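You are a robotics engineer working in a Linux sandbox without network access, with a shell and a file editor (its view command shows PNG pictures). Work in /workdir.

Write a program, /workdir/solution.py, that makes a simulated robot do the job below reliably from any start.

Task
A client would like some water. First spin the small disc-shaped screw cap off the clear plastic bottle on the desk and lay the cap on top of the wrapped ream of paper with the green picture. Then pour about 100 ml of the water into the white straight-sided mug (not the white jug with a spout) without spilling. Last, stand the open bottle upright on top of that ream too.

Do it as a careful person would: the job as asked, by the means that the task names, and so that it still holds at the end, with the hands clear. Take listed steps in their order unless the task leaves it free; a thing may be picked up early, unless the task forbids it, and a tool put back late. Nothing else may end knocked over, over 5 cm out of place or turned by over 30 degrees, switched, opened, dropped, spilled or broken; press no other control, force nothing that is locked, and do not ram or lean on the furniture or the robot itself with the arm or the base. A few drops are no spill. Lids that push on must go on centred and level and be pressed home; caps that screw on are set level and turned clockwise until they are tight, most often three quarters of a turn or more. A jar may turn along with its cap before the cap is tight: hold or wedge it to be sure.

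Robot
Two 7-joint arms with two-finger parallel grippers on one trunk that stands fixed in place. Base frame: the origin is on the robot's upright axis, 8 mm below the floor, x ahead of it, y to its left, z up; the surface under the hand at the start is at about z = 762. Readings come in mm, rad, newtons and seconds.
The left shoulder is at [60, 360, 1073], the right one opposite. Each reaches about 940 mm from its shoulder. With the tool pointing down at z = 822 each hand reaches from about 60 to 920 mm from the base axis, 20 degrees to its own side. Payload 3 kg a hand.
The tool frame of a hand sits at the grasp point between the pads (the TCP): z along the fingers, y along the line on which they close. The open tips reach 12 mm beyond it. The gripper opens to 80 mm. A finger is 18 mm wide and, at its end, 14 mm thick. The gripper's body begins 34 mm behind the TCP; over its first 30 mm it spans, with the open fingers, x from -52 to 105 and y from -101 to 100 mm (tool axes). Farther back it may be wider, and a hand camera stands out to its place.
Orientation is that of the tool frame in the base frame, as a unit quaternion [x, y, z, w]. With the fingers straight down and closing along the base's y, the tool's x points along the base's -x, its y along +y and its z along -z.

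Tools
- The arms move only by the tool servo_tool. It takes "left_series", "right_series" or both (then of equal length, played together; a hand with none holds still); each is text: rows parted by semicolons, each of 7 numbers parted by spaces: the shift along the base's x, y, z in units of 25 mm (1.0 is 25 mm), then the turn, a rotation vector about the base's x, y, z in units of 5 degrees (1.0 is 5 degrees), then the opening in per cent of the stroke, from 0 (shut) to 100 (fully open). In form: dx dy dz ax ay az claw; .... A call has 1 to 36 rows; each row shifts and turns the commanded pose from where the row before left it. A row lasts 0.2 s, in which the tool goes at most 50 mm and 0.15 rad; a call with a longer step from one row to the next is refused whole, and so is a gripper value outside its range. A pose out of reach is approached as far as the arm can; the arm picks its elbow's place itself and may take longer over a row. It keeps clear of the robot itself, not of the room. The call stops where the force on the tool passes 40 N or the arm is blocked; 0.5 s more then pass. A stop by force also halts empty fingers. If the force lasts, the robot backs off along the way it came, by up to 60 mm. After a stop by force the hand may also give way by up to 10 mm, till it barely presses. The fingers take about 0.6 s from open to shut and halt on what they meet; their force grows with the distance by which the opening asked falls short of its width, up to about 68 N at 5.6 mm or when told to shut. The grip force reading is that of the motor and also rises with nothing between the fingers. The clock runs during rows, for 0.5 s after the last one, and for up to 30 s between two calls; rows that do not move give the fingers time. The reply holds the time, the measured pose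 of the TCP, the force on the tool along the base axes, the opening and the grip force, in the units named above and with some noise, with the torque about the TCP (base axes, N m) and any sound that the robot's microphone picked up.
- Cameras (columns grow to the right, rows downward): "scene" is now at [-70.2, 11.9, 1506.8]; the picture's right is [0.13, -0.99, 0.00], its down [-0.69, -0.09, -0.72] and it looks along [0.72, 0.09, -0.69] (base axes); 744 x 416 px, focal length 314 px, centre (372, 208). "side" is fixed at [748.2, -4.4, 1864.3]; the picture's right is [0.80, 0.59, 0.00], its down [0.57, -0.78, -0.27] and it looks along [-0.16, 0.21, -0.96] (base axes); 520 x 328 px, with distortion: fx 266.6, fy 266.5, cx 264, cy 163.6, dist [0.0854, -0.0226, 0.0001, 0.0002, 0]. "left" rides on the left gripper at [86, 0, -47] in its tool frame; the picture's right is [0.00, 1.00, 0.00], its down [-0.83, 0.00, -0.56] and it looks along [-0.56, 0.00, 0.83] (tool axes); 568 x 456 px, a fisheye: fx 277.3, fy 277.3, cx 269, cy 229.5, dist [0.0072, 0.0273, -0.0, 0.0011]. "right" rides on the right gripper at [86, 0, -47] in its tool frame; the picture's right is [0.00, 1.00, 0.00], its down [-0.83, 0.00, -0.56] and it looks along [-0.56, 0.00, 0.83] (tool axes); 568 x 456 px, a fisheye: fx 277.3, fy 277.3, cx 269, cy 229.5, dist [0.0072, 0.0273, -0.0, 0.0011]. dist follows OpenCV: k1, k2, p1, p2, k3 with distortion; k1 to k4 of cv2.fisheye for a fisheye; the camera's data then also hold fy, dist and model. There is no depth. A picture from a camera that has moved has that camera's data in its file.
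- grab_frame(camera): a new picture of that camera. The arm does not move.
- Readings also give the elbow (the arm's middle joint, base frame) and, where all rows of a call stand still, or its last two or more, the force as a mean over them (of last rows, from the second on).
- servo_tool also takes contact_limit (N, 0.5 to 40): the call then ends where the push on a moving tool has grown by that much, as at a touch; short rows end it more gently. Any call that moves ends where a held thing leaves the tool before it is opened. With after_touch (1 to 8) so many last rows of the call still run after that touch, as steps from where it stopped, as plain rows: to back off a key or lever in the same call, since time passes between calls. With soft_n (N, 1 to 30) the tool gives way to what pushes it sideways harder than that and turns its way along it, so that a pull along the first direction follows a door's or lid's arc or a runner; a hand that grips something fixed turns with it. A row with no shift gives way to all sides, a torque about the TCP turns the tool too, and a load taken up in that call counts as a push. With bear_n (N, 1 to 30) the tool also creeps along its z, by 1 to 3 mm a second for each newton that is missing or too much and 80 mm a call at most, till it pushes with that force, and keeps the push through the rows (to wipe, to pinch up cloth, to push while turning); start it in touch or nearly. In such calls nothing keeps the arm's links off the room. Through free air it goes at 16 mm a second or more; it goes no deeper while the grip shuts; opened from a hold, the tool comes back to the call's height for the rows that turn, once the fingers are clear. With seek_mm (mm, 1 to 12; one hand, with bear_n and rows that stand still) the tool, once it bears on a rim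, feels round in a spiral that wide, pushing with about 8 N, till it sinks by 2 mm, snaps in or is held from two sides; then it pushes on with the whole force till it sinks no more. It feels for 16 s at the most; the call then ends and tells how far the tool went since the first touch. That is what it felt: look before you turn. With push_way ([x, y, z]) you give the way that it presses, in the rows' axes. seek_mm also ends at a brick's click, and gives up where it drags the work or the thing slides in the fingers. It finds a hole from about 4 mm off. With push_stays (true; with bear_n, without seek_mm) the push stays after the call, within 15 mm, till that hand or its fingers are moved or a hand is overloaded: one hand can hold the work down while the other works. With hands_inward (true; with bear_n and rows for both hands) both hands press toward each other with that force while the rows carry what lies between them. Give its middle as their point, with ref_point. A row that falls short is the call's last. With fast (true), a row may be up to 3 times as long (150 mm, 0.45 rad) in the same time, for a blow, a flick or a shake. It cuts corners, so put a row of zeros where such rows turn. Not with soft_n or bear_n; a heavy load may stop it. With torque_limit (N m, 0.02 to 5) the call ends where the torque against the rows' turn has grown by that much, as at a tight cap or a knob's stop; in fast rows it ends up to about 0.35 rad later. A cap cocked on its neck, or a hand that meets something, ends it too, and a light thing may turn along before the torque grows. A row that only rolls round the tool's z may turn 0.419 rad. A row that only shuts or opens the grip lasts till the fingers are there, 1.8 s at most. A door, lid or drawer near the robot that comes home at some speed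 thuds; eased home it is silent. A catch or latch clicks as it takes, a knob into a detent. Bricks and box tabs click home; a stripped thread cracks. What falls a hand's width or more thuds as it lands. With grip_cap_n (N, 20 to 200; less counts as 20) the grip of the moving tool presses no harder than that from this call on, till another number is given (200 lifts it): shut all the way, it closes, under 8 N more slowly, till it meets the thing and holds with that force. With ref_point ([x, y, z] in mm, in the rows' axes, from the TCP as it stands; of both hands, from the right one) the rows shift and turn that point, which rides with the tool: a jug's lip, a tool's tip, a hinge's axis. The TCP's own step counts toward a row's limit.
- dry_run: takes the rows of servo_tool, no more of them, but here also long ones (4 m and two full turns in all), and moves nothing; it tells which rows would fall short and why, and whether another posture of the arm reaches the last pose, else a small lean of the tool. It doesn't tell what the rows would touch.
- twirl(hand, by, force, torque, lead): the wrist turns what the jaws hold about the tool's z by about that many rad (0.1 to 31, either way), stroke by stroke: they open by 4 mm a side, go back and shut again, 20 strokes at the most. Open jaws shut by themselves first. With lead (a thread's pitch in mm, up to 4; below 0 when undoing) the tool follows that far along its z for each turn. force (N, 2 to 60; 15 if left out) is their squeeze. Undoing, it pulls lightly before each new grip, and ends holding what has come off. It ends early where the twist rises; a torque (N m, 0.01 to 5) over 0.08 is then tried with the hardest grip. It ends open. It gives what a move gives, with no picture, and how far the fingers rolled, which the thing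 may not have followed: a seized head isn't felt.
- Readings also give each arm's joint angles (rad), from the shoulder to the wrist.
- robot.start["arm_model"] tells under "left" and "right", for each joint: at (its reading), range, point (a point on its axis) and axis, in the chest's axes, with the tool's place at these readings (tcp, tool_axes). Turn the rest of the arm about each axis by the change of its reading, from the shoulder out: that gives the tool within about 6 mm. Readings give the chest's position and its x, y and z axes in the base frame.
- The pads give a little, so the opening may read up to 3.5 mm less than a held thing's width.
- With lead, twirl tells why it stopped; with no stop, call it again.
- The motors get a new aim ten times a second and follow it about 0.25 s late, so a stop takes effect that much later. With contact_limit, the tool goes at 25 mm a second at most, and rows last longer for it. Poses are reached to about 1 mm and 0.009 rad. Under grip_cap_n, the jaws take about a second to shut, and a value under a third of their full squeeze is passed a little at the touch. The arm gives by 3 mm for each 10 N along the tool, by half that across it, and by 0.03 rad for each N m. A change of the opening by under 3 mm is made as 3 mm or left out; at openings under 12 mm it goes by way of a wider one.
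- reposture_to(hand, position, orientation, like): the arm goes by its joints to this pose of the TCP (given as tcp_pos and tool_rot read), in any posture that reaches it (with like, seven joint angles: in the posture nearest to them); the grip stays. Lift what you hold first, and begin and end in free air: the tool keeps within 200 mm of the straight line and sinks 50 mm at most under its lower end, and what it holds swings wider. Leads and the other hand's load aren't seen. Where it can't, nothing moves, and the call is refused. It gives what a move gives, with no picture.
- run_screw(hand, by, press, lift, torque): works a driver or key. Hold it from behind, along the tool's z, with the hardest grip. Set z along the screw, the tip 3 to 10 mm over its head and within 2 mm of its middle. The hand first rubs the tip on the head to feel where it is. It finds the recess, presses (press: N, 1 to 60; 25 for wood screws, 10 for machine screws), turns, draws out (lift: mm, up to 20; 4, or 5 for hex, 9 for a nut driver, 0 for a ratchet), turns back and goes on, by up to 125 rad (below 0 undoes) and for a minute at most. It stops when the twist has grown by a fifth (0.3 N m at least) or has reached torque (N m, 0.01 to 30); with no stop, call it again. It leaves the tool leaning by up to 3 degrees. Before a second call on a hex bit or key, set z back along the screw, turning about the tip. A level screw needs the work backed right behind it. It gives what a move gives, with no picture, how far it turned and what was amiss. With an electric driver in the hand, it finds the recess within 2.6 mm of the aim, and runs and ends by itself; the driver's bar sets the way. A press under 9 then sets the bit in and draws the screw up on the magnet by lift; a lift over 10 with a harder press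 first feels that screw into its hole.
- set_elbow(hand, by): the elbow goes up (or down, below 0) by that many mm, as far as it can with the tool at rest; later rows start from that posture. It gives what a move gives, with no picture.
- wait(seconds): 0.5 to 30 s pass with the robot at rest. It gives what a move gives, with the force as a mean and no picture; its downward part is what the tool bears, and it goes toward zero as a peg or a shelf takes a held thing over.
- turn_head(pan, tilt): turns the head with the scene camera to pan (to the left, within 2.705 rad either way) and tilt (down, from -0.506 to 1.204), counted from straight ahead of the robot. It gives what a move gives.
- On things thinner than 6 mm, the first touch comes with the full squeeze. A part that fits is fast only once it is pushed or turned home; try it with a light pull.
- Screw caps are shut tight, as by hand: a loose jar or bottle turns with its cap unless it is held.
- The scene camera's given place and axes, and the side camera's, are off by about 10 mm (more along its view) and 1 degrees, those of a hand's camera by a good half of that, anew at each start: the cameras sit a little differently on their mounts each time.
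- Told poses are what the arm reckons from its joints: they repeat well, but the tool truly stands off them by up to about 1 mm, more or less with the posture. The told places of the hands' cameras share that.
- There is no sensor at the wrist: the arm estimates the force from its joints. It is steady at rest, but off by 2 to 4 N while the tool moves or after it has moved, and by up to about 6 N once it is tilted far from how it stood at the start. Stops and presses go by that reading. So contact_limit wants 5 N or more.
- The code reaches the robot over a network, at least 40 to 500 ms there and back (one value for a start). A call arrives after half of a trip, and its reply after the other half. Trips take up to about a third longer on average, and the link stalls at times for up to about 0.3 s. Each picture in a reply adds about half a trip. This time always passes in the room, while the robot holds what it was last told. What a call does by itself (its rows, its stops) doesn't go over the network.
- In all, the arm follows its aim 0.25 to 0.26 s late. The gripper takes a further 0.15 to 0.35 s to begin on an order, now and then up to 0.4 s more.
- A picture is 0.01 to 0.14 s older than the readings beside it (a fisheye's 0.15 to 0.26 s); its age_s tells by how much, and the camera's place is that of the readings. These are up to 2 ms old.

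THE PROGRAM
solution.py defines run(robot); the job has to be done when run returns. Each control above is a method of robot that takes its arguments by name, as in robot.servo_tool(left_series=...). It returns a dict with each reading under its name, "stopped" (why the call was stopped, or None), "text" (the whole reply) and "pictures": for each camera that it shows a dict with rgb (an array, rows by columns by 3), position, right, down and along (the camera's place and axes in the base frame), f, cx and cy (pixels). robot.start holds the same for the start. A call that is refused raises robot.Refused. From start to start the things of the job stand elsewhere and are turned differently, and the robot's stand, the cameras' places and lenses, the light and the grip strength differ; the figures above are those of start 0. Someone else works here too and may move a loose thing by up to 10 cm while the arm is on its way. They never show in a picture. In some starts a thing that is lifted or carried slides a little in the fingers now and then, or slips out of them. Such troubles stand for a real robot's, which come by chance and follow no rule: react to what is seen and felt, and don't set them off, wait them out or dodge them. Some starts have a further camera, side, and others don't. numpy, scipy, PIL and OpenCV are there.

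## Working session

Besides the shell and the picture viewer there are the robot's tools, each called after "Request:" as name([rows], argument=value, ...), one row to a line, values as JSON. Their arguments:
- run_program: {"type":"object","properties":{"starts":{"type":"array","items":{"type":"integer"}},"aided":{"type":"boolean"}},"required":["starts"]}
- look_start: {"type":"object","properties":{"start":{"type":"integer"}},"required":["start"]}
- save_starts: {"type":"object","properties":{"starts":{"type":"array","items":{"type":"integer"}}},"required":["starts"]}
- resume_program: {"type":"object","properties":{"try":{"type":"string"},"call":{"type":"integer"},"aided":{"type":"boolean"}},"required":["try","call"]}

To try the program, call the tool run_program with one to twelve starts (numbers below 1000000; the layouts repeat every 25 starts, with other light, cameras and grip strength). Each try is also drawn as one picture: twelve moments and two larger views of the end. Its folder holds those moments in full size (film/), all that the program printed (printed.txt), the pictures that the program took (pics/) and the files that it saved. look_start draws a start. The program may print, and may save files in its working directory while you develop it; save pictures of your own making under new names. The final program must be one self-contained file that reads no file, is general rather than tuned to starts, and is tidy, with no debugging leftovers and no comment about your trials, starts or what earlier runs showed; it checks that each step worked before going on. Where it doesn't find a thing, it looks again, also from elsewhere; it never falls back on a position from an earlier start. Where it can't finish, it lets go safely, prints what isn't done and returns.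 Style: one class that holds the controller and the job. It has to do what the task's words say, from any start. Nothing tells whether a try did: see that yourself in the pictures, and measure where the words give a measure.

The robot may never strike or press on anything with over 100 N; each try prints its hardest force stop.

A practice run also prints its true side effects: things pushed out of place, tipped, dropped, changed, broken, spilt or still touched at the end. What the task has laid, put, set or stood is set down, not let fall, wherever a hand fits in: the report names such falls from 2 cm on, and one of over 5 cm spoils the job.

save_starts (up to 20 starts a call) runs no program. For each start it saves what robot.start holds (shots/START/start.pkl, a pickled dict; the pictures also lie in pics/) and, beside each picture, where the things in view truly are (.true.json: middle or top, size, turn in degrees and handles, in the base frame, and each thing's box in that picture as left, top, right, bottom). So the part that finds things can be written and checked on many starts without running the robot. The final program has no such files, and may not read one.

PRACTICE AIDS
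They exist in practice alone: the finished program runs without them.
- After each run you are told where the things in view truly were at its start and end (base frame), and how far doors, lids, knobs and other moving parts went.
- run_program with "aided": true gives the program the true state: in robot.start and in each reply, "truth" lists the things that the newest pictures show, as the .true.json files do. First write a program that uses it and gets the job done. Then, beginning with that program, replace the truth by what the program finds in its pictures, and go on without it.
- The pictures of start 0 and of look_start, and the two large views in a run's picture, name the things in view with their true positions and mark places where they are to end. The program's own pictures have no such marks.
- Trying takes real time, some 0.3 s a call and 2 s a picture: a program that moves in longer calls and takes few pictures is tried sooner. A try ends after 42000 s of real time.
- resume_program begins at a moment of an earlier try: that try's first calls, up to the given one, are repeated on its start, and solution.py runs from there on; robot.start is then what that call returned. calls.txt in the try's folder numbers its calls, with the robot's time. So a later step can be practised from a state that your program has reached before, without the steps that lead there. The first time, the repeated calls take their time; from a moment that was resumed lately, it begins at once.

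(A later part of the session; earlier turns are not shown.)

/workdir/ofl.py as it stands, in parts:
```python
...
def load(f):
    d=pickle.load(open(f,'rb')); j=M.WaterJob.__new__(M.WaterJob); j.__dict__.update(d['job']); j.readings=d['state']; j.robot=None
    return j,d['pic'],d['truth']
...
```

View /workdir/runs/032_start223/film.png

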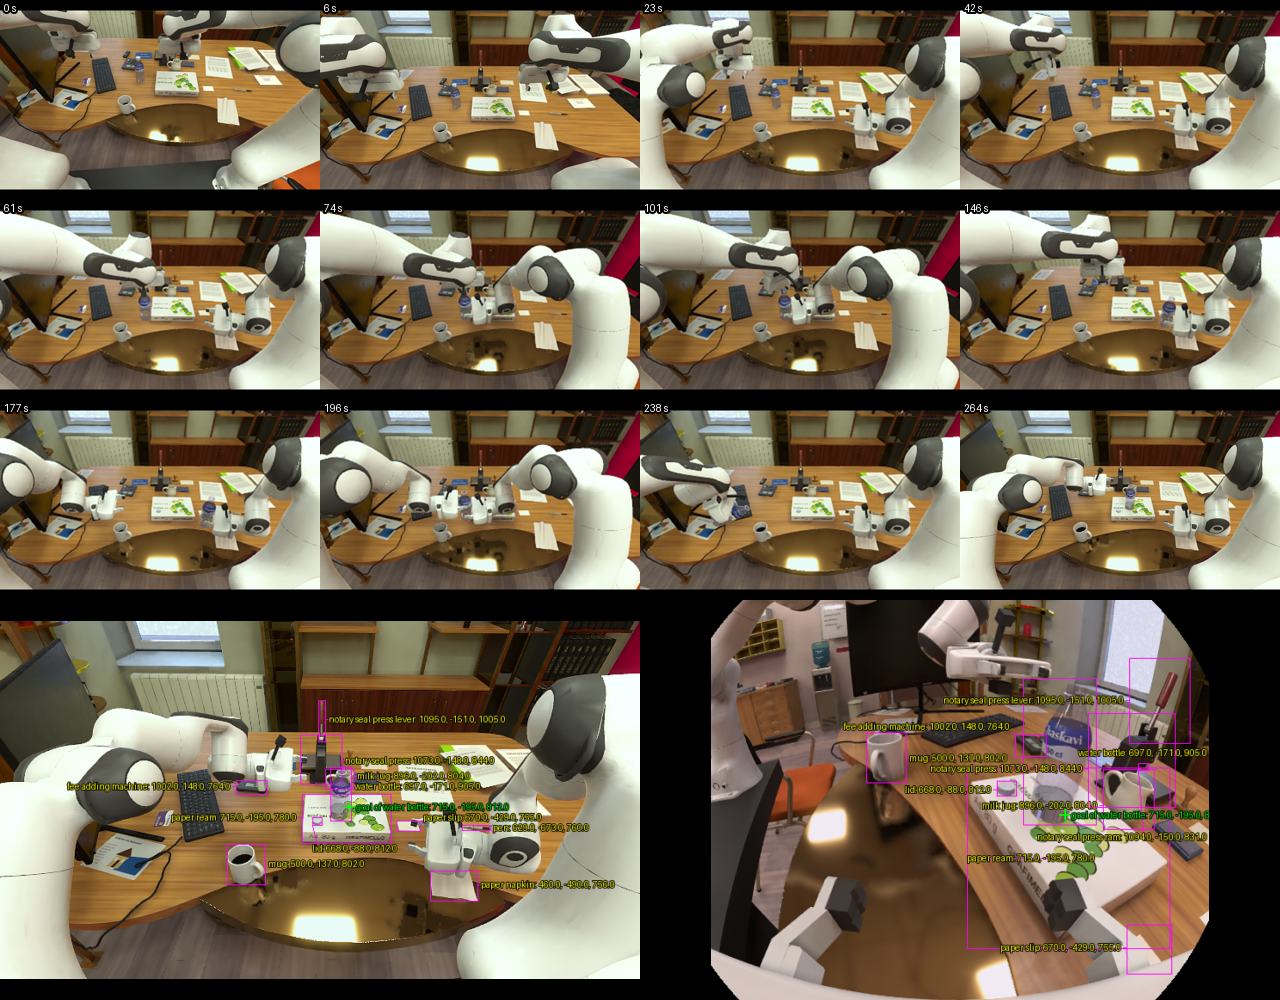

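Request:
run_program(starts=[224,225,226,227,228,229,230,231,232,233,234,235])

```text
start 224: the program ran to its end; ended at 256 s after 112 calls; force stops 0; side effects: none; picture: runs/033_start224/film.png
truly, at the start (base frame, mm): water bottle middle [835.0, 249.0, 862.0], turned 95.0 degrees; paper ream middle [696.0, -119.0, 789.0], turned -150.0 degrees; mug middle [551.0, 143.0, 810.0], turned -85.0 degrees; computer monitor power key middle [466.0, 600.0, 913.0], slid to -0.0 (shut 0.0, open 2.0); lid middle [835.0, 249.0, 958.0], turned 95.0 degrees; computer monitor middle [727.0, 712.0, 1044.0], turned 27.0 degrees
truly, at the end (base frame, mm): water bottle middle [691.0, -107.0, 914.0], turned 103.0 degrees; paper ream middle [696.0, -119.0, 789.0], turned -150.0 degrees; mug middle [551.0, 143.0, 810.0], turned -85.0 degrees; paper napkin middle [582.0, -415.0, 765.0], its own corners [[490.0, -341.0, 757.0], [478.0, -468.0, 759.0], [677.0, -485.0, 763.0], [687.0, -370.0, 765.0]], 97% lying open; lid middle [597.0, -125.0, 821.0], turned 60.0 degrees; milk jug middle [964.0, -59.0, 813.0], turned 93.0 degrees; paper slip middle [778.0, -320.0, 763.0], its own corners [[752.0, -284.0, 763.0], [755.0, -359.0, 763.0], [805.0, -356.0, 763.0], [802.0, -281.0, 763.0]], 100% lying open; pen middle [778.0, -568.0, 768.0], turned -93.0 degrees
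truly, parts that move: computer monitor power key slides from 0 (shut) to 2 (open) mm: -0 at the start, -0 to -0 on the way, -0 at the end; fee adding machine one key slides from 0 (shut) to 2 (open) mm: -0 at the start, -0 to -0 on the way, -0 at the end; fee adding machine two key slides from 0 (shut) to 2 (open) mm: -0 at the start, -0 to -0 on the way, -0 at the end; fee adding machine three key slides from 0 (shut) to 2 (open) mm: -0 at the start, -0 to -0 on the way, -0 at the end; fee adding machine four key slides from 0 (shut) to 2 (open) mm: -0 at the start, -0 to -0 on the way, -0 at the end; fee adding machine five key slides from 0 (shut) to 2 (open) mm: -0 at the start, -0 to -0 on the way, -0 at the end; fee adding machine six key slides from 0 (shut) to 2 (open) mm: -0 at the start, -0 to -0 on the way, -0 at the end; fee adding machine reset key slides from 0 (shut) to 2 (open) mm: -0 at the start, -0 to -0 on the way, -0 at the end
Poured about 97 ml.
The job is done.

start 225: the program ran to its end; ended at 256 s after 112 calls; force stops 0; side effects: none; picture: runs/033_start225/film.png
truly, at the start (base frame, mm): water bottle middle [542.0, 417.0, 862.0], turned -157.0 degrees; paper ream middle [757.0, 35.0, 789.0], turned -161.0 degrees; mug middle [723.0, 395.0, 811.0], turned -36.0 degrees; lid middle [542.0, 417.0, 959.0], turned -157.0 degrees; computer monitor power key middle [490.0, 732.0, 913.0], slid to -0.0 (shut 0.0, open 2.0)
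truly, at the end (base frame, mm): water bottle middle [754.0, 35.0, 914.0], turned -155.0 degrees; paper ream middle [757.0, 35.0, 789.0], turned -161.0 degrees; mug middle [723.0, 395.0, 811.0], turned -36.0 degrees; lid middle [652.0, 48.0, 821.0], turned 173.0 degrees; paper napkin middle [651.0, -277.0, 765.0], its own corners [[556.0, -207.0, 758.0], [550.0, -334.0, 760.0], [749.0, -342.0, 763.0], [754.0, -227.0, 765.0]], 97% lying open; milk jug middle [1017.0, 97.0, 813.0], turned 95.0 degrees; paper slip middle [843.0, -173.0, 763.0], its own corners [[815.0, -138.0, 763.0], [822.0, -213.0, 763.0], [872.0, -208.0, 763.0], [865.0, -133.0, 763.0]], 100% lying open
truly, parts that move: computer monitor power key slides from 0 (shut) to 2 (open) mm: -0 at the start, -0 to -0 on the way, -0 at the end; fee adding machine two key slides from 0 (shut) to 2 (open) mm: -0 at the start, -0 to -0 on the way, -0 at the end; fee adding machine three key slides from 0 (shut) to 2 (open) mm: -0 at the start, -0 to -0 on the way, -0 at the end; fee adding machine one key slides from 0 (shut) to 2 (open) mm: -0 at the start, -0 to -0 on the way, -0 at the end; fee adding machine reset key slides from 0 (shut) to 2 (open) mm: -0 at the start, -0 to -0 on the way, -0 at the end; fee adding machine five key slides from 0 (shut) to 2 (open) mm: -0 at the start, -0 to -0 on the way, -0 at the end; fee adding machine six key slides from 0 (shut) to 2 (open) mm: -0 at the start, -0 to -0 on the way, -0 at the end; fee adding machine minus key slides from 0 (shut) to 2 (open) mm: -0 at the start, -0 to -0 on the way, -0 at the end
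Poured about 95 ml.
The job is done.

start 226: the program ran to its end; ended at 282 s after 112 calls; force stops 0; side effects: none; picture: runs/033_start226/film.png
truly, at the start (base frame, mm): water bottle middle [646.0, 216.0, 857.0], turned -133.0 degrees; paper ream middle [789.0, -112.0, 784.0], turned -95.0 degrees; mug middle [594.0, 39.0, 806.0], turned -93.0 degrees; lid middle [646.0, 216.0, 954.0], turned -133.0 degrees; computer monitor power key middle [531.0, 545.0, 908.0], slid to -0.0 (shut 0.0, open 2.0)
truly, at the end (base frame, mm): water bottle middle [770.0, -86.0, 909.0], turned -115.0 degrees; paper ream middle [789.0, -112.0, 784.0], turned -95.0 degrees; mug middle [594.0, 39.0, 806.0], turned -93.0 degrees; lid middle [739.0, -7.0, 816.0], turned -155.0 degrees; paper napkin middle [555.0, -476.0, 760.0], its own corners [[470.0, -394.0, 753.0], [447.0, -519.0, 755.0], [643.0, -554.0, 758.0], [664.0, -441.0, 760.0]], 97% lying open; milk jug middle [967.0, -155.0, 808.0], turned 87.0 degrees; paper slip middle [759.0, -399.0, 758.0], its own corners [[736.0, -360.0, 758.0], [732.0, -435.0, 758.0], [782.0, -438.0, 758.0], [786.0, -363.0, 758.0]], 100% lying open; fee adding machine middle [1046.0, 201.0, 768.0], turned 79.0 degrees; notary seal press lever middle [1162.0, -89.0, 1009.0], turned to -0.0 degrees (shut 0.0, open 52.0)
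truly, parts that move: computer monitor power key slides from 0 (shut) to 2 (open) mm: -0 at the start, -0 to -0 on the way, -0 at the end; fee adding machine two key slides from 0 (shut) to 2 (open) mm: -0 at the start, -0 to -0 on the way, -0 at the end; fee adding machine one key slides from 0 (shut) to 2 (open) mm: -0 at the start, -0 to -0 on the way, -0 at the end; fee adding machine three key slides from 0 (shut) to 2 (open) mm: -0 at the start, -0 to -0 on the way, -0 at the end; fee adding machine reset key slides from 0 (shut) to 2 (open) mm: -0 at the start, -0 to -0 on the way, -0 at the end; fee adding machine four key slides from 0 (shut) to 2 (open) mm: -0 at the start, -0 to -0 on the way, -0 at the end; fee adding machine five key slides from 0 (shut) to 2 (open) mm: -0 at the start, -0 to -0 on the way, -0 at the end; fee adding machine seven key slides from 0 (shut) to 2 (open) mm: -0 at the start, -0 to -0 on the way, -0 at the end
Poured about 103 ml.
The job is done.

start 227: the program ran to its end; ended at 284 s after 112 calls; force stops 0; side effects: none; picture: runs/033_start227/film.png
truly, at the start (base frame, mm): water bottle middle [708.0, 328.0, 862.0], turned -129.0 degrees; paper ream middle [868.0, 9.0, 789.0], turned -91.0 degrees; mug middle [665.0, 149.0, 811.0], turned -89.0 degrees; lid middle [708.0, 328.0, 959.0], turned -129.0 degrees; computer monitor power key middle [575.0, 651.0, 913.0], slid to -0.0 (shut 0.0, open 2.0)
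truly, at the end (base frame, mm): water bottle middle [842.0, 34.0, 914.0], turned -115.0 degrees; paper ream middle [868.0, 9.0, 789.0], turned -91.0 degrees; mug middle [665.0, 149.0, 811.0], turned -89.0 degrees; lid middle [817.0, 112.0, 821.0], turned -148.0 degrees; paper napkin middle [654.0, -368.0, 765.0], its own corners [[564.0, -290.0, 758.0], [548.0, -416.0, 760.0], [746.0, -440.0, 764.0], [761.0, -326.0, 766.0]], 97% lying open; milk jug middle [1049.0, -25.0, 813.0], turned 91.0 degrees; fee adding machine middle [1108.0, 336.0, 773.0], turned 83.0 degrees; fee adding machine six key middle [1124.0, 337.0, 786.0], slid to -0.0 (shut 0.0, open 2.0); fee adding machine reset key middle [1113.0, 373.0, 786.0], slid to -0.0 (shut 0.0, open 2.0); notary seal press lever middle [1240.0, 52.0, 1014.0], turned to -0.0 degrees (shut 0.0, open 52.0); paper slip middle [854.0, -279.0, 764.0], its own corners [[829.0, -242.0, 764.0], [829.0, -317.0, 764.0], [879.0, -317.0, 764.0], [879.0, -242.0, 764.0]], 100% lying open
truly, parts that move: computer monitor power key slides from 0 (shut) to 2 (open) mm: -0 at the start, -0 to -0 on the way, -0 at the end; fee adding machine one key slides from 0 (shut) to 2 (open) mm: -0 at the start, -0 to -0 on the way, -0 at the end; fee adding machine two key slides from 0 (shut) to 2 (open) mm: -0 at the start, -0 to -0 on the way, -0 at the end; fee adding machine three key slides from 0 (shut) to 2 (open) mm: -0 at the start, -0 to -0 on the way, -0 at the end; fee adding machine reset key slides from 0 (shut) to 2 (open) mm: -0 at the start, -0 to -0 on the way, -0 at the end; fee adding machine five key slides from 0 (shut) to 2 (open) mm: -0 at the start, -0 to -0 on the way, -0 at the end; fee adding machine six key slides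 from 0 (shut) to 2 (open) mm: -0 at the start, -0 to -0 on the way, -0 at the end; fee adding machine four key slides from 0 (shut) to 2 (open) mm: -0 at the start, -0 to -0 on the way, -0 at the end
Poured about 99 ml.
The job is done.

start 228: the program ran to its end; ended at 263 s after 112 calls; force stops 0; side effects: none; picture: runs/033_start228/film.png
truly, at the start (base frame, mm): water bottle middle [671.0, 194.0, 865.0], turned -58.0 degrees; paper ream middle [633.0, -107.0, 792.0], turned 179.0 degrees; mug middle [546.0, 227.0, 813.0], turned -68.0 degrees; lid middle [671.0, 194.0, 961.0], turned -58.0 degrees; computer monitor power key middle [359.0, 609.0, 916.0], slid to -0.0 (shut 0.0, open 2.0); milk jug middle [841.0, -62.0, 816.0], turned 91.0 degrees
truly, at the end (base frame, mm): water bottle middle [632.0, -104.0, 917.0], turned -47.0 degrees; paper ream middle [633.0, -107.0, 792.0], turned 179.0 degrees; mug middle [546.0, 227.0, 813.0], turned -68.0 degrees; paper napkin middle [450.0, -409.0, 768.0], its own corners [[360.0, -333.0, 760.0], [345.0, -459.0, 762.0], [543.0, -480.0, 766.0], [557.0, -366.0, 768.0]], 97% lying open; lid middle [539.0, -63.0, 824.0], turned -85.0 degrees; paper slip middle [649.0, -318.0, 766.0], its own corners [[623.0, -281.0, 766.0], [625.0, -356.0, 766.0], [675.0, -355.0, 766.0], [673.0, -280.0, 766.0]], 100% lying open; milk jug middle [841.0, -62.0, 816.0], turned 91.0 degrees; pen middle [643.0, -566.0, 771.0], turned -95.0 degrees; notary seal press lever middle [1031.0, 17.0, 1017.0], turned to -0.0 degrees (shut 0.0, open 52.0); fee adding machine one key middle [887.0, 261.0, 789.0], slid to -0.0 (shut 0.0, open 2.0); notary seal press middle [1008.0, 17.0, 856.0], turned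 91.0 degrees; fee adding machine four key middle [907.0, 259.0, 789.0], slid to -0.0 (shut 0.0, open 2.0); notary seal press ram middle [1030.0, 17.0, 842.0], slid to -0.0 (shut 0.0, open 37.0); fee adding machine two key middle [890.0, 282.0, 789.0], slid to -0.0 (shut 0.0, open 2.0); ink pad middle [941.0, -185.0, 772.0], turned 85.0 degrees; fee adding machine five key middle [909.0, 280.0, 789.0], slid to -0.0 (shut 0.0, open 2.0)
truly, parts that move: computer monitor power key slides from 0 (shut) to 2 (open) mm: -0 at the start, -0 to -0 on the way, -0 at the end; fee adding machine one key slides from 0 (shut) to 2 (open) mm: -0 at the start, -0 to -0 on the way, -0 at the end; fee adding machine two key slides from 0 (shut) to 2 (open) mm: -0 at the start, -0 to -0 on the way, -0 at the end; fee adding machine three key slides from 0 (shut) to 2 (open) mm: -0 at the start, -0 to -0 on the way, -0 at the end; fee adding machine four key slides from 0 (shut) to 2 (open) mm: -0 at the start, -0 to -0 on the way, -0 at the end; fee adding machine five key slides from 0 (shut) to 2 (open) mm: -0 at the start, -0 to -0 on the way, -0 at the end; fee adding machine reset key slides from 0 (shut) to 2 (open) mm: -0 at the start, -0 to -0 on the way, -0 at the end; fee adding machine six key slides from 0 (shut) to 2 (open) mm: -0 at the start, -0 to -0 on the way, -0 at the end
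Poured about 106 ml.
The job is done.

start 229: the program ran to its end; ended at 253 s after 112 calls; force stops 0; side effects: none; picture: runs/033_start229/film.png
truly, at the start (base frame, mm): water bottle middle [671.0, 381.0, 863.0], turned -126.0 degrees; paper ream middle [849.0, 71.0, 790.0], turned -88.0 degrees; mug middle [638.0, 199.0, 811.0], turned -86.0 degrees; lid middle [671.0, 381.0, 959.0], turned -126.0 degrees; computer monitor power key middle [520.0, 696.0, 914.0], slid to -0.0 (shut 0.0, open 2.0)
truly, at the end (base frame, mm): water bottle middle [825.0, 78.0, 915.0], turned -119.0 degrees; paper ream middle [849.0, 71.0, 790.0], turned -88.0 degrees; mug middle [638.0, 199.0, 811.0], turned -86.0 degrees; lid middle [800.0, 159.0, 822.0], turned -144.0 degrees; paper napkin middle [657.0, -317.0, 766.0], its own corners [[563.0, -245.0, 758.0], [554.0, -371.0, 761.0], [753.0, -384.0, 764.0], [761.0, -269.0, 766.0]], 97% lying open; milk jug middle [1031.0, 48.0, 814.0], turned 94.0 degrees; fee adding machine one key middle [1063.0, 373.0, 787.0], slid to -0.0 (shut 0.0, open 2.0); fee adding machine two key middle [1065.0, 394.0, 787.0], slid to -0.0 (shut 0.0, open 2.0); fee adding machine four key middle [1083.0, 371.0, 787.0], slid to -0.0 (shut 0.0, open 2.0); fee adding machine three key middle [1066.0, 415.0, 787.0], slid to -0.0 (shut 0.0, open 2.0); fee adding machine five key middle [1084.0, 392.0, 787.0], slid to -0.0 (shut 0.0, open 2.0); fee adding machine seven key middle [1102.0, 370.0, 787.0], slid to -0.0 (shut 0.0, open 2.0); fee adding machine middle [1070.0, 411.0, 774.0], turned 86.0 degrees; notary seal press lever middle [1218.0, 135.0, 1015.0], turned to -0.0 degrees (shut 0.0, open 52.0); fee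 adding machine eight key middle [1103.0, 391.0, 787.0], slid to -0.0 (shut 0.0, open 2.0); fee adding machine clear key middle [1121.0, 368.0, 787.0], slid to -0.0 (shut 0.0, open 2.0)
truly, parts that move: computer monitor power key slides from 0 (shut) to 2 (open) mm: -0 at the start, -0 to -0 on the way, -0 at the end; fee adding machine one key slides from 0 (shut) to 2 (open) mm: -0 at the start, -0 to -0 on the way, -0 at the end; fee adding machine two key slides from 0 (shut) to 2 (open) mm: -0 at the start, -0 to -0 on the way, -0 at the end; fee adding machine three key slides from 0 (shut) to 2 (open) mm: -0 at the start, -0 to -0 on the way, -0 at the end; fee adding machine reset key slides from 0 (shut) to 2 (open) mm: -0 at the start, -0 to -0 on the way, -0 at the end; fee adding machine four key slides from 0 (shut) to 2 (open) mm: -0 at the start, -0 to -0 on the way, -0 at the end; fee adding machine five key slides from 0 (shut) to 2 (open) mm: -0 at the start, -0 to -0 on the way, -0 at the end; notary seal press lever turns from 0 (shut) to 52 (open) degrees: -0 at the start, -0 to -0 on the way, -0 at the end
Poured about 99 ml.
The job is done.

start 230: the program ran to its end; ended at 266 s after 112 calls; force stops 0; side effects: none; picture: runs/033_start230/film.png
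truly, at the start (base frame, mm): water bottle middle [489.0, 487.0, 868.0], turned -114.0 degrees; paper ream middle [784.0, 61.0, 795.0], turned -70.0 degrees; mug middle [733.0, 377.0, 816.0], turned 40.0 degrees; lid middle [489.0, 487.0, 964.0], turned -114.0 degrees; computer monitor power key middle [429.0, 686.0, 919.0], slid to -0.0 (shut 0.0, open 2.0)
truly, at the end (base frame, mm): water bottle middle [783.0, 62.0, 920.0], turned -122.0 degrees; paper ream middle [784.0, 61.0, 795.0], turned -70.0 degrees; mug middle [733.0, 377.0, 816.0], turned 40.0 degrees; lid middle [711.0, 129.0, 827.0], turned -149.0 degrees; paper napkin middle [621.0, -317.0, 771.0], its own corners [[524.0, -250.0, 763.0], [522.0, -377.0, 766.0], [721.0, -379.0, 769.0], [723.0, -264.0, 771.0]], 97% lying open; milk jug middle [975.0, 68.0, 819.0], turned 97.0 degrees; notary seal press lever middle [1157.0, 165.0, 1020.0], turned to -0.0 degrees (shut 0.0, open 52.0); paper slip middle [810.0, -207.0, 769.0], its own corners [[781.0, -173.0, 769.0], [790.0, -247.0, 769.0], [839.0, -241.0, 769.0], [830.0, -167.0, 769.0]], 100% lying open; fee adding machine middle [994.0, 433.0, 779.0], turned 89.0 degrees; notary seal press middle [1134.0, 163.0, 859.0], turned 97.0 degrees; pen middle [829.0, -454.0, 774.0], turned -89.0 degrees; notary seal press ram middle [1156.0, 165.0, 845.0], slid to -0.0 (shut 0.0, open 37.0)
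truly, parts that move: computer monitor power key slides from 0 (shut) to 2 (open) mm: -0 at the start, -0 to -0 on the way, -0 at the end; fee adding machine one key slides from 0 (shut) to 2 (open) mm: -0 at the start, -0 to -0 on the way, -0 at the end; fee adding machine four key slides from 0 (shut) to 2 (open) mm: -0 at the start, -0 to -0 on the way, -0 at the end; fee adding machine two key slides from 0 (shut) to 2 (open) mm: -0 at the start, -0 to -0 on the way, -0 at the end; fee adding machine seven key slides from 0 (shut) to 2 (open) mm: -0 at the start, -0 to -0 on the way, -0 at the end; fee adding machine five key slides from 0 (shut) to 2 (open) mm: -0 at the start, -0 to -0 on the way, -0 at the end; fee adding machine three key slides from 0 (shut) to 2 (open) mm: -0 at the start, -0 to -0 on the way, -0 at the end; notary seal press lever turns from 0 (shut) to 52 (open) degrees: -0 at the start, -0 to -0 on the way, -0 at the end
Poured about 101 ml.
The job is done.

start 231: the program ran to its end; ended at 281 s after 112 calls; force stops 0; side effects: none; picture: runs/033_start231/film.png
truly, at the start (base frame, mm): water bottle middle [827.0, 317.0, 858.0], turned 145.0 degrees; paper ream middle [784.0, -20.0, 785.0], turned 36.0 degrees; mug middle [593.0, 256.0, 807.0], turned 96.0 degrees; computer monitor power key middle [506.0, 623.0, 909.0], slid to -0.0 (shut 0.0, open 2.0); lid middle [827.0, 317.0, 955.0], turned 145.0 degrees
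truly, at the end (base frame, mm): water bottle middle [763.0, -10.0, 910.0], turned 155.0 degrees; paper ream middle [784.0, -20.0, 785.0], turned 36.0 degrees; mug middle [593.0, 256.0, 807.0], turned 96.0 degrees; lid middle [685.0, -40.0, 817.0], turned 115.0 degrees; paper napkin middle [672.0, -385.0, 761.0], its own corners [[576.0, -316.0, 754.0], [570.0, -443.0, 756.0], [770.0, -449.0, 760.0], [775.0, -334.0, 762.0]], 97% lying open; milk jug middle [1035.0, -10.0, 809.0], turned 95.0 degrees; fee adding machine one key middle [1058.0, 316.0, 782.0], slid to -0.0 (shut 0.0, open 2.0); fee adding machine two key middle [1059.0, 337.0, 782.0], slid to -0.0 (shut 0.0, open 2.0)
truly, parts that move: computer monitor power key slides from 0 (shut) to 2 (open) mm: -0 at the start, -0 to -0 on the way, -0 at the end; fee adding machine one key slides from 0 (shut) to 2 (open) mm: -0 at the start, -0 to -0 on the way, -0 at the end; fee adding machine two key slides from 0 (shut) to 2 (open) mm: -0 at the start, -0 to -0 on the way, -0 at the end; fee adding machine three key slides from 0 (shut) to 2 (open) mm: -0 at the start, -0 to -0 on the way, -0 at the end; fee adding machine reset key slides from 0 (shut) to 2 (open) mm: -0 at the start, -0 to -0 on the way, -0 at the end; fee adding machine four key slides from 0 (shut) to 2 (open) mm: -0 at the start, -0 to -0 on the way, -0 at the end; fee adding machine five key slides from 0 (shut) to 2 (open) mm: -0 at the start, -0 to -0 on the way, -0 at the end; fee adding machine six key slides from 0 (shut) to 2 (open) mm: -0 at the start, -0 to -0 on the way, -0 at the end
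Poured about 99 ml.
The job is done.

start 232: the program ran to its end; ended at 271 s after 112 calls; force stops 0; side effects: none; picture: runs/033_start232/film.png
truly, at the start (base frame, mm): water bottle middle [729.0, 321.0, 863.0], turned -17.0 degrees; paper ream middle [784.0, 26.0, 790.0], turned -37.0 degrees; mug middle [570.0, 380.0, 811.0], turned 79.0 degrees; lid middle [729.0, 321.0, 959.0], turned -17.0 degrees; computer monitor power key middle [529.0, 670.0, 914.0], slid to -0.0 (shut 0.0, open 2.0)
truly, at the end (base frame, mm): water bottle middle [772.0, 42.0, 915.0], turned -5.0 degrees; paper ream middle [784.0, 26.0, 790.0], turned -37.0 degrees; mug middle [570.0, 380.0, 811.0], turned 79.0 degrees; lid middle [677.0, 48.0, 822.0], turned -46.0 degrees; paper napkin middle [721.0, -334.0, 766.0], its own corners [[624.0, -267.0, 758.0], [621.0, -394.0, 760.0], [821.0, -396.0, 764.0], [823.0, -281.0, 766.0]], 97% lying open; milk jug middle [1075.0, 51.0, 814.0], turned 97.0 degrees
truly, parts that move: computer monitor power key slides from 0 (shut) to 2 (open) mm: -0 at the start, -0 to -0 on the way, -0 at the end; fee adding machine one key slides from 0 (shut) to 2 (open) mm: -0 at the start, -0 to -0 on the way, -0 at the end; fee adding machine reset key slides from 0 (shut) to 2 (open) mm: -0 at the start, -0 to -0 on the way, -0 at the end; fee adding machine six key slides from 0 (shut) to 2 (open) mm: -0 at the start, -0 to -0 on the way, -0 at the end; fee adding machine two key slides from 0 (shut) to 2 (open) mm: -0 at the start, -0 to -0 on the way, -0 at the end; fee adding machine three key slides from 0 (shut) to 2 (open) mm: -0 at the start, -0 to -0 on the way, -0 at the end; fee adding machine four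 key slides from 0 (shut) to 2 (open) mm: -0 at the start, -0 to -0 on the way, -0 at the end; fee adding machine five key slides from 0 (shut) to 2 (open) mm: -0 at the start, -0 to -0 on the way, -0 at the end
Poured about 96 ml.
The job is done.

start 233: the program ran to its end; ended at 289 s after 113 calls; force stops 0; side effects: none; picture: runs/033_start233/film.png
truly, at the start (base frame, mm): water bottle middle [771.0, -187.0, 851.0], turned -168.0 degrees; paper ream middle [695.0, -537.0, 778.0], turned -130.0 degrees; mug middle [625.0, -300.0, 800.0], turned -128.0 degrees
truly, at the end (base frame, mm): water bottle middle [692.0, -536.0, 903.0], turned 126.0 degrees; paper ream middle [695.0, -537.0, 778.0], turned -130.0 degrees; mug middle [625.0, -300.0, 800.0], turned -128.0 degrees; lid middle [601.0, -576.0, 810.0], turned -24.0 degrees; paper slip middle [504.0, -752.0, 752.0], its own corners [[508.0, -707.0, 752.0], [461.0, -766.0, 752.0], [500.0, -797.0, 752.0], [547.0, -738.0, 752.0]], 100% lying open; milk jug middle [815.0, -676.0, 802.0], turned 52.0 degrees; ink pad middle [815.0, -834.0, 759.0], turned 46.0 degrees; paper napkin middle [293.0, -696.0, 754.0], its own corners [[272.0, -579.0, 747.0], [180.0, -667.0, 749.0], [319.0, -810.0, 753.0], [402.0, -730.0, 755.0]], 97% lying open; notary seal press lever middle [1012.0, -736.0, 1003.0], turned to -0.0 degrees (shut 0.0, open 52.0)
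truly, parts that move: computer monitor power key slides from 0 (shut) to 2 (open) mm: -0 at the start, -0 to -0 on the way, -0 at the end; fee adding machine one key slides from 0 (shut) to 2 (open) mm: -0 at the start, -0 to -0 on the way, -0 at the end; fee adding machine two key slides from 0 (shut) to 2 (open) mm: -0 at the start, -0 to -0 on the way, -0 at the end; fee adding machine three key slides from 0 (shut) to 2 (open) mm: -0 at the start, -0 to -0 on the way, -0 at the end; fee adding machine reset key slides from 0 (shut) to 2 (open) mm: -0 at the start, -0 to -0 on the way, -0 at the end; fee adding machine four key slides from 0 (shut) to 2 (open) mm: -0 at the start, -0 to -0 on the way, -0 at the end; notary seal press ram slides from 0 (shut) to 37 (open) mm: -0 at the start, -0 to -0 on the way, -0 at the end; notary seal press lever turns from 0 (shut) to 52 (open) degrees: -0 at the start, -0 to -0 on the way, -0 at the end
Poured about 96 ml.
The job is done.

start 234: the program ran to its end; ended at 280 s after 112 calls; force stops 0; side effects: none; picture: runs/033_start234/film.png
truly, at the start (base frame, mm): water bottle middle [668.0, 415.0, 856.0], turned -123.0 degrees; paper ream middle [862.0, 115.0, 783.0], turned -85.0 degrees; mug middle [645.0, 232.0, 805.0], turned -83.0 degrees; lid middle [668.0, 415.0, 953.0], turned -123.0 degrees; computer monitor power key middle [501.0, 722.0, 907.0], slid to -0.0 (shut 0.0, open 2.0)
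truly, at the end (base frame, mm): water bottle middle [837.0, 134.0, 908.0], turned -109.0 degrees; paper ream middle [862.0, 115.0, 783.0], turned -85.0 degrees; mug middle [645.0, 232.0, 805.0], turned -83.0 degrees; lid middle [799.0, 212.0, 815.0], turned -140.0 degrees; paper napkin middle [690.0, -283.0, 759.0], its own corners [[592.0, -215.0, 752.0], [590.0, -342.0, 754.0], [789.0, -345.0, 758.0], [791.0, -230.0, 760.0]], 97% lying open; milk jug middle [1045.0, 101.0, 807.0], turned 97.0 degrees; fee adding machine one key middle [1061.0, 427.0, 780.0], slid to -0.0 (shut 0.0, open 2.0); fee adding machine two key middle [1061.0, 448.0, 780.0], slid to -0.0 (shut 0.0, open 2.0); fee adding machine four key middle [1080.0, 426.0, 780.0], slid to -0.0 (shut 0.0, open 2.0); fee adding machine three key middle [1062.0, 469.0, 780.0], slid to -0.0 (shut 0.0, open 2.0); fee adding machine five key middle [1080.0, 447.0, 780.0], slid to -0.0 (shut 0.0, open 2.0); fee adding machine seven key middle [1099.0, 426.0, 780.0], slid to -0.0 (shut 0.0, open 2.0); fee adding machine middle [1066.0, 466.0, 767.0], turned 89.0 degrees; fee adding machine six key middle [1081.0, 468.0, 780.0], slid to -0.0 (shut 0.0, open 2.0); fee adding machine eight key middle [1100.0, 447.0, 780.0], slid to -0.0 (shut 0.0, open 2.0); fee adding machine clear key middle [1119.0, 425.0, 780.0], slid to -0.0 (shut 0.0, open 2.0)
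truly, parts that move: computer monitor power key slides from 0 (shut) to 2 (open) mm: -0 at the start, -0 to -0 on the way, -0 at the end; fee adding machine one key slides from 0 (shut) to 2 (open) mm: -0 at the start, -0 to -0 on the way, -0 at the end; fee adding machine two key slides from 0 (shut) to 2 (open) mm: -0 at the start, -0 to -0 on the way, -0 at the end; fee adding machine three key slides from 0 (shut) to 2 (open) mm: -0 at the start, -0 to -0 on the way, -0 at the end; fee adding machine reset key slides from 0 (shut) to 2 (open) mm: -0 at the start, -0 to -0 on the way, -0 at the end; fee adding machine four key slides from 0 (shut) to 2 (open) mm: -0 at the start, -0 to -0 on the way, -0 at the end; fee adding machine five key slides from 0 (shut) to 2 (open) mm: -0 at the start, -0 to -0 on the way, -0 at the end; notary seal press lever turns from 0 (shut) to 52 (open) degrees: -0 at the start, -0 to -0 on the way, -0 at the end
Poured about 97 ml.
The job is done.

start 235: the program ran to its end; ended at 267 s after 112 calls; force stops 0; side effects: none; picture: runs/033_start235/film.png
truly, at the start (base frame, mm): water bottle middle [630.0, 402.0, 853.0], turned -125.0 degrees; paper ream middle [815.0, 95.0, 780.0], turned -87.0 degrees; mug middle [601.0, 219.0, 802.0], turned -85.0 degrees; lid middle [630.0, 402.0, 950.0], turned -125.0 degrees; computer monitor power key middle [472.0, 713.0, 904.0], slid to -0.0 (shut 0.0, open 2.0)
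truly, at the end (base frame, mm): water bottle middle [804.0, 104.0, 905.0], turned -114.0 degrees; paper ream middle [815.0, 95.0, 780.0], turned -87.0 degrees; mug middle [601.0, 219.0, 802.0], turned -85.0 degrees; lid middle [763.0, 185.0, 812.0], turned -145.0 degrees; paper napkin middle [631.0, -297.0, 756.0], its own corners [[536.0, -226.0, 749.0], [530.0, -353.0, 751.0], [729.0, -361.0, 754.0], [735.0, -247.0, 757.0]], 97% lying open; milk jug middle [997.0, 76.0, 804.0], turned 95.0 degrees; fee adding machine one key middle [1022.0, 402.0, 777.0], slid to -0.0 (shut 0.0, open 2.0); fee adding machine two key middle [1023.0, 423.0, 777.0], slid to -0.0 (shut 0.0, open 2.0); fee adding machine four key middle [1042.0, 401.0, 777.0], slid to -0.0 (shut 0.0, open 2.0); fee adding machine three key middle [1024.0, 444.0, 777.0], slid to -0.0 (shut 0.0, open 2.0); fee adding machine five key middle [1043.0, 422.0, 777.0], slid to -0.0 (shut 0.0, open 2.0); fee adding machine seven key middle [1061.0, 400.0, 777.0], slid to -0.0 (shut 0.0, open 2.0); fee adding machine middle [1028.0, 441.0, 764.0], turned 87.0 degrees; notary seal press lever middle [1182.0, 168.0, 1005.0], turned to -0.0 degrees (shut 0.0, open 52.0); fee adding machine six key middle [1044.0, 443.0, 777.0], slid to -0.0 (shut 0.0, open 2.0); fee adding machine eight key middle [1062.0, 421.0, 777.0], slid to -0.0 (shut 0.0, open 2.0)
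truly, parts that move: computer monitor power key slides from 0 (shut) to 2 (open) mm: -0 at the start, -0 to -0 on the way, -0 at the end; fee adding machine one key slides from 0 (shut) to 2 (open) mm: -0 at the start, -0 to -0 on the way, -0 at the end; fee adding machine two key slides from 0 (shut) to 2 (open) mm: -0 at the start, -0 to -0 on the way, -0 at the end; fee adding machine three key slides from 0 (shut) to 2 (open) mm: -0 at the start, -0 to -0 on the way, -0 at the end; fee adding machine reset key slides from 0 (shut) to 2 (open) mm: -0 at the start, -0 to -0 on the way, -0 at the end; fee adding machine four key slides from 0 (shut) to 2 (open) mm: -0 at the start, -0 to -0 on the way, -0 at the end; notary seal press lever turns from 0 (shut) to 52 (open) degrees: -0 at the start, -0 to -0 on the way, -0 at the end; fee adding machine five key slides from 0 (shut) to 2 (open) mm: -0 at the start, -0 to -0 on the way, -0 at the end
Poured about 100 ml.
The job is done.
```

```bash
cd /workdir && python3 - <<'E'
import numpy as np
D={224:((696,-119,789,-150),(691,-107,914),(597,-125,821)),
225:((757,35,789,-161),(754,35,914),(652,48,821)),
226:((789,-112,784,-95),(770,-86,909),(739,-7,816)),
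227:((868,9,789,-91),(842,34,914),(817,112,821)),
228:((633,-107,792,179),(632,-104,917),(539,-63,824)),
229:((849,71,790,-88),(825,78,915),(800,159,822)),
230:((784,61,795,-70),(783,62,920),(711,129,827)),
231:((784,-20,785,36),(763,-10,910),(685,-40,817)),
232:((784,26,790,-37),(772,42,915),(677,48,822)),
233:((695,-537,778,-130),(692,-536,903),(601,-576,810)),
234:((862,115,783,-85),(837,134,908),(799,212,815)),
235:((815,95,780,-87),(804,104,905),(763,185,812))}
for s,(r,b,l) in D.items():
    a=np.radians(r[3]);R=np.array([[np.cos(a),np.sin(a)],[-np.sin(a),np.cos(a)]])
    f=lambda p:(np.round(R@(np.array(p[:2])-r[:2])),p[2]-r[2])
    print(s,'bottle',*f(b),'cap',*f(l))
E
f=$(ls shots/*/*.true.json shots/*/pics/*.true.json 2>/dev/null | head -1); python3 -c "
import json,sys
d=json.load(open('$f'))
t=d if isinstance(d,list) else d.get('things',d)
for x in (t if isinstance(t,list) else t.values()):
    if 'ream' in str(x)[:200]: print(x)
"; cmp main.py solution.py && echo same
```

```text
224 bottle [ -2. -13.] 125 cap [ 89. -44.] 32
225 bottle [ 3. -1.] 125 cap [ 95. -46.] 32
226 bottle [-24. -21.] 125 cap [-100.  -59.] 32
227 bottle [-25. -26.] 125 cap [-102.  -53.] 32
228 bottle [ 1. -3.] 125 cap [ 95. -42.] 32
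229 bottle [ -8. -24.] 125 cap [-90. -46.] 32
230 bottle [-1. -1.] 125 cap [-89. -45.] 32
231 bottle [-11.  20.] 125 cap [-92.  42.] 32
232 bottle [-19.   6.] 125 cap [-99. -47.] 32
233 bottle [ 1. -3.] 125 cap [ 90. -47.] 32
234 bottle [-21. -23.] 125 cap [-102.  -54.] 32
235 bottle [-10. -11.] 125 cap [-93. -47.] 32
{'name': 'paper ream', 'centre': [757.0, 35.0, 794.0], 'size': [300.0, 212.0, 52.0], 'yaw': -161.0, 'tilt': 0, 'foot_top_z': [768.0, 820.0], 'box': [65, 233, 192, 335]}
same
```

View /workdir/runs/033_start233/film.png

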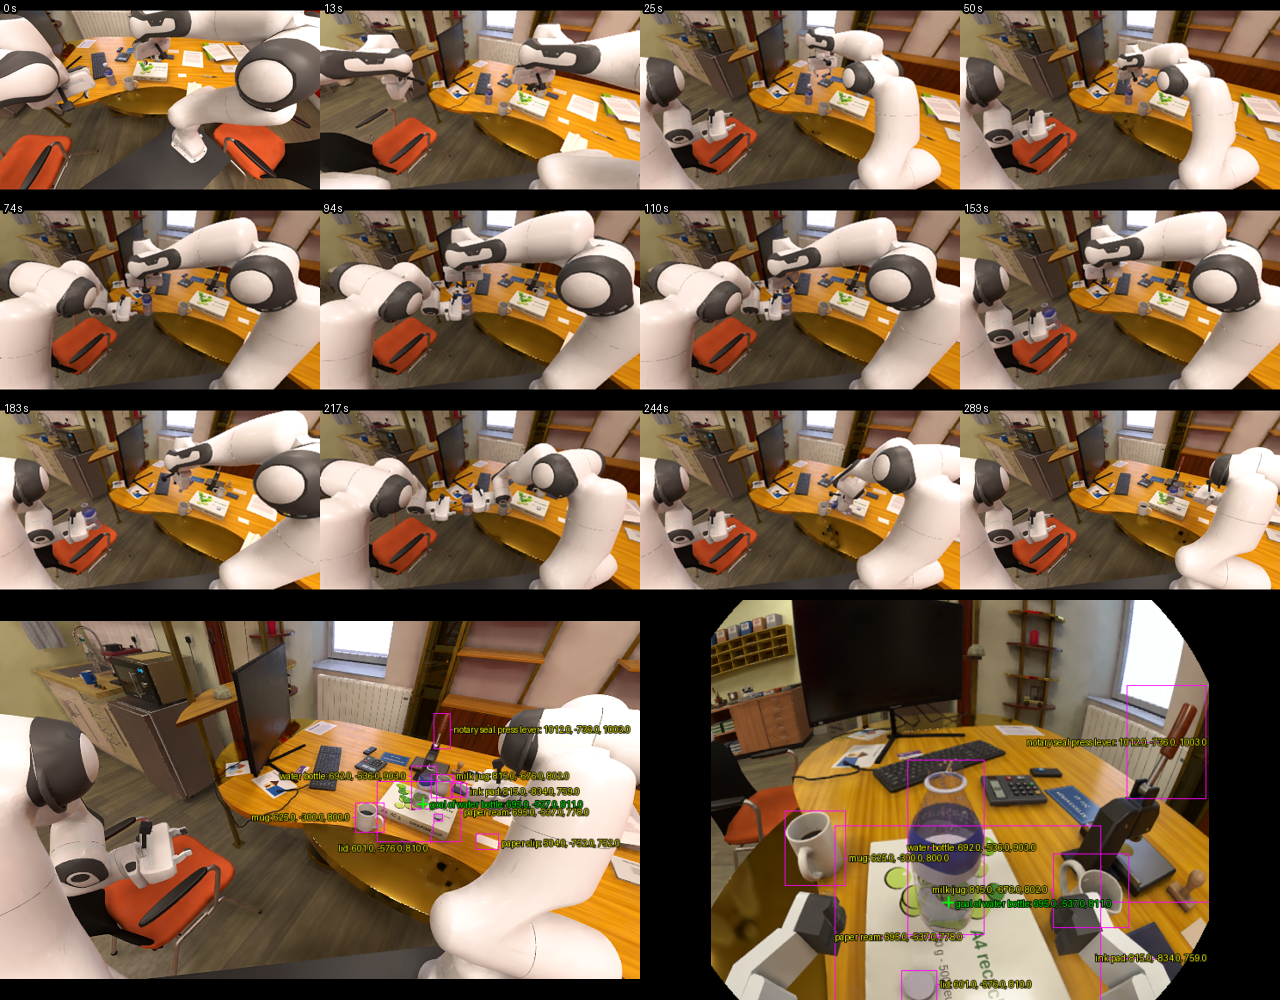

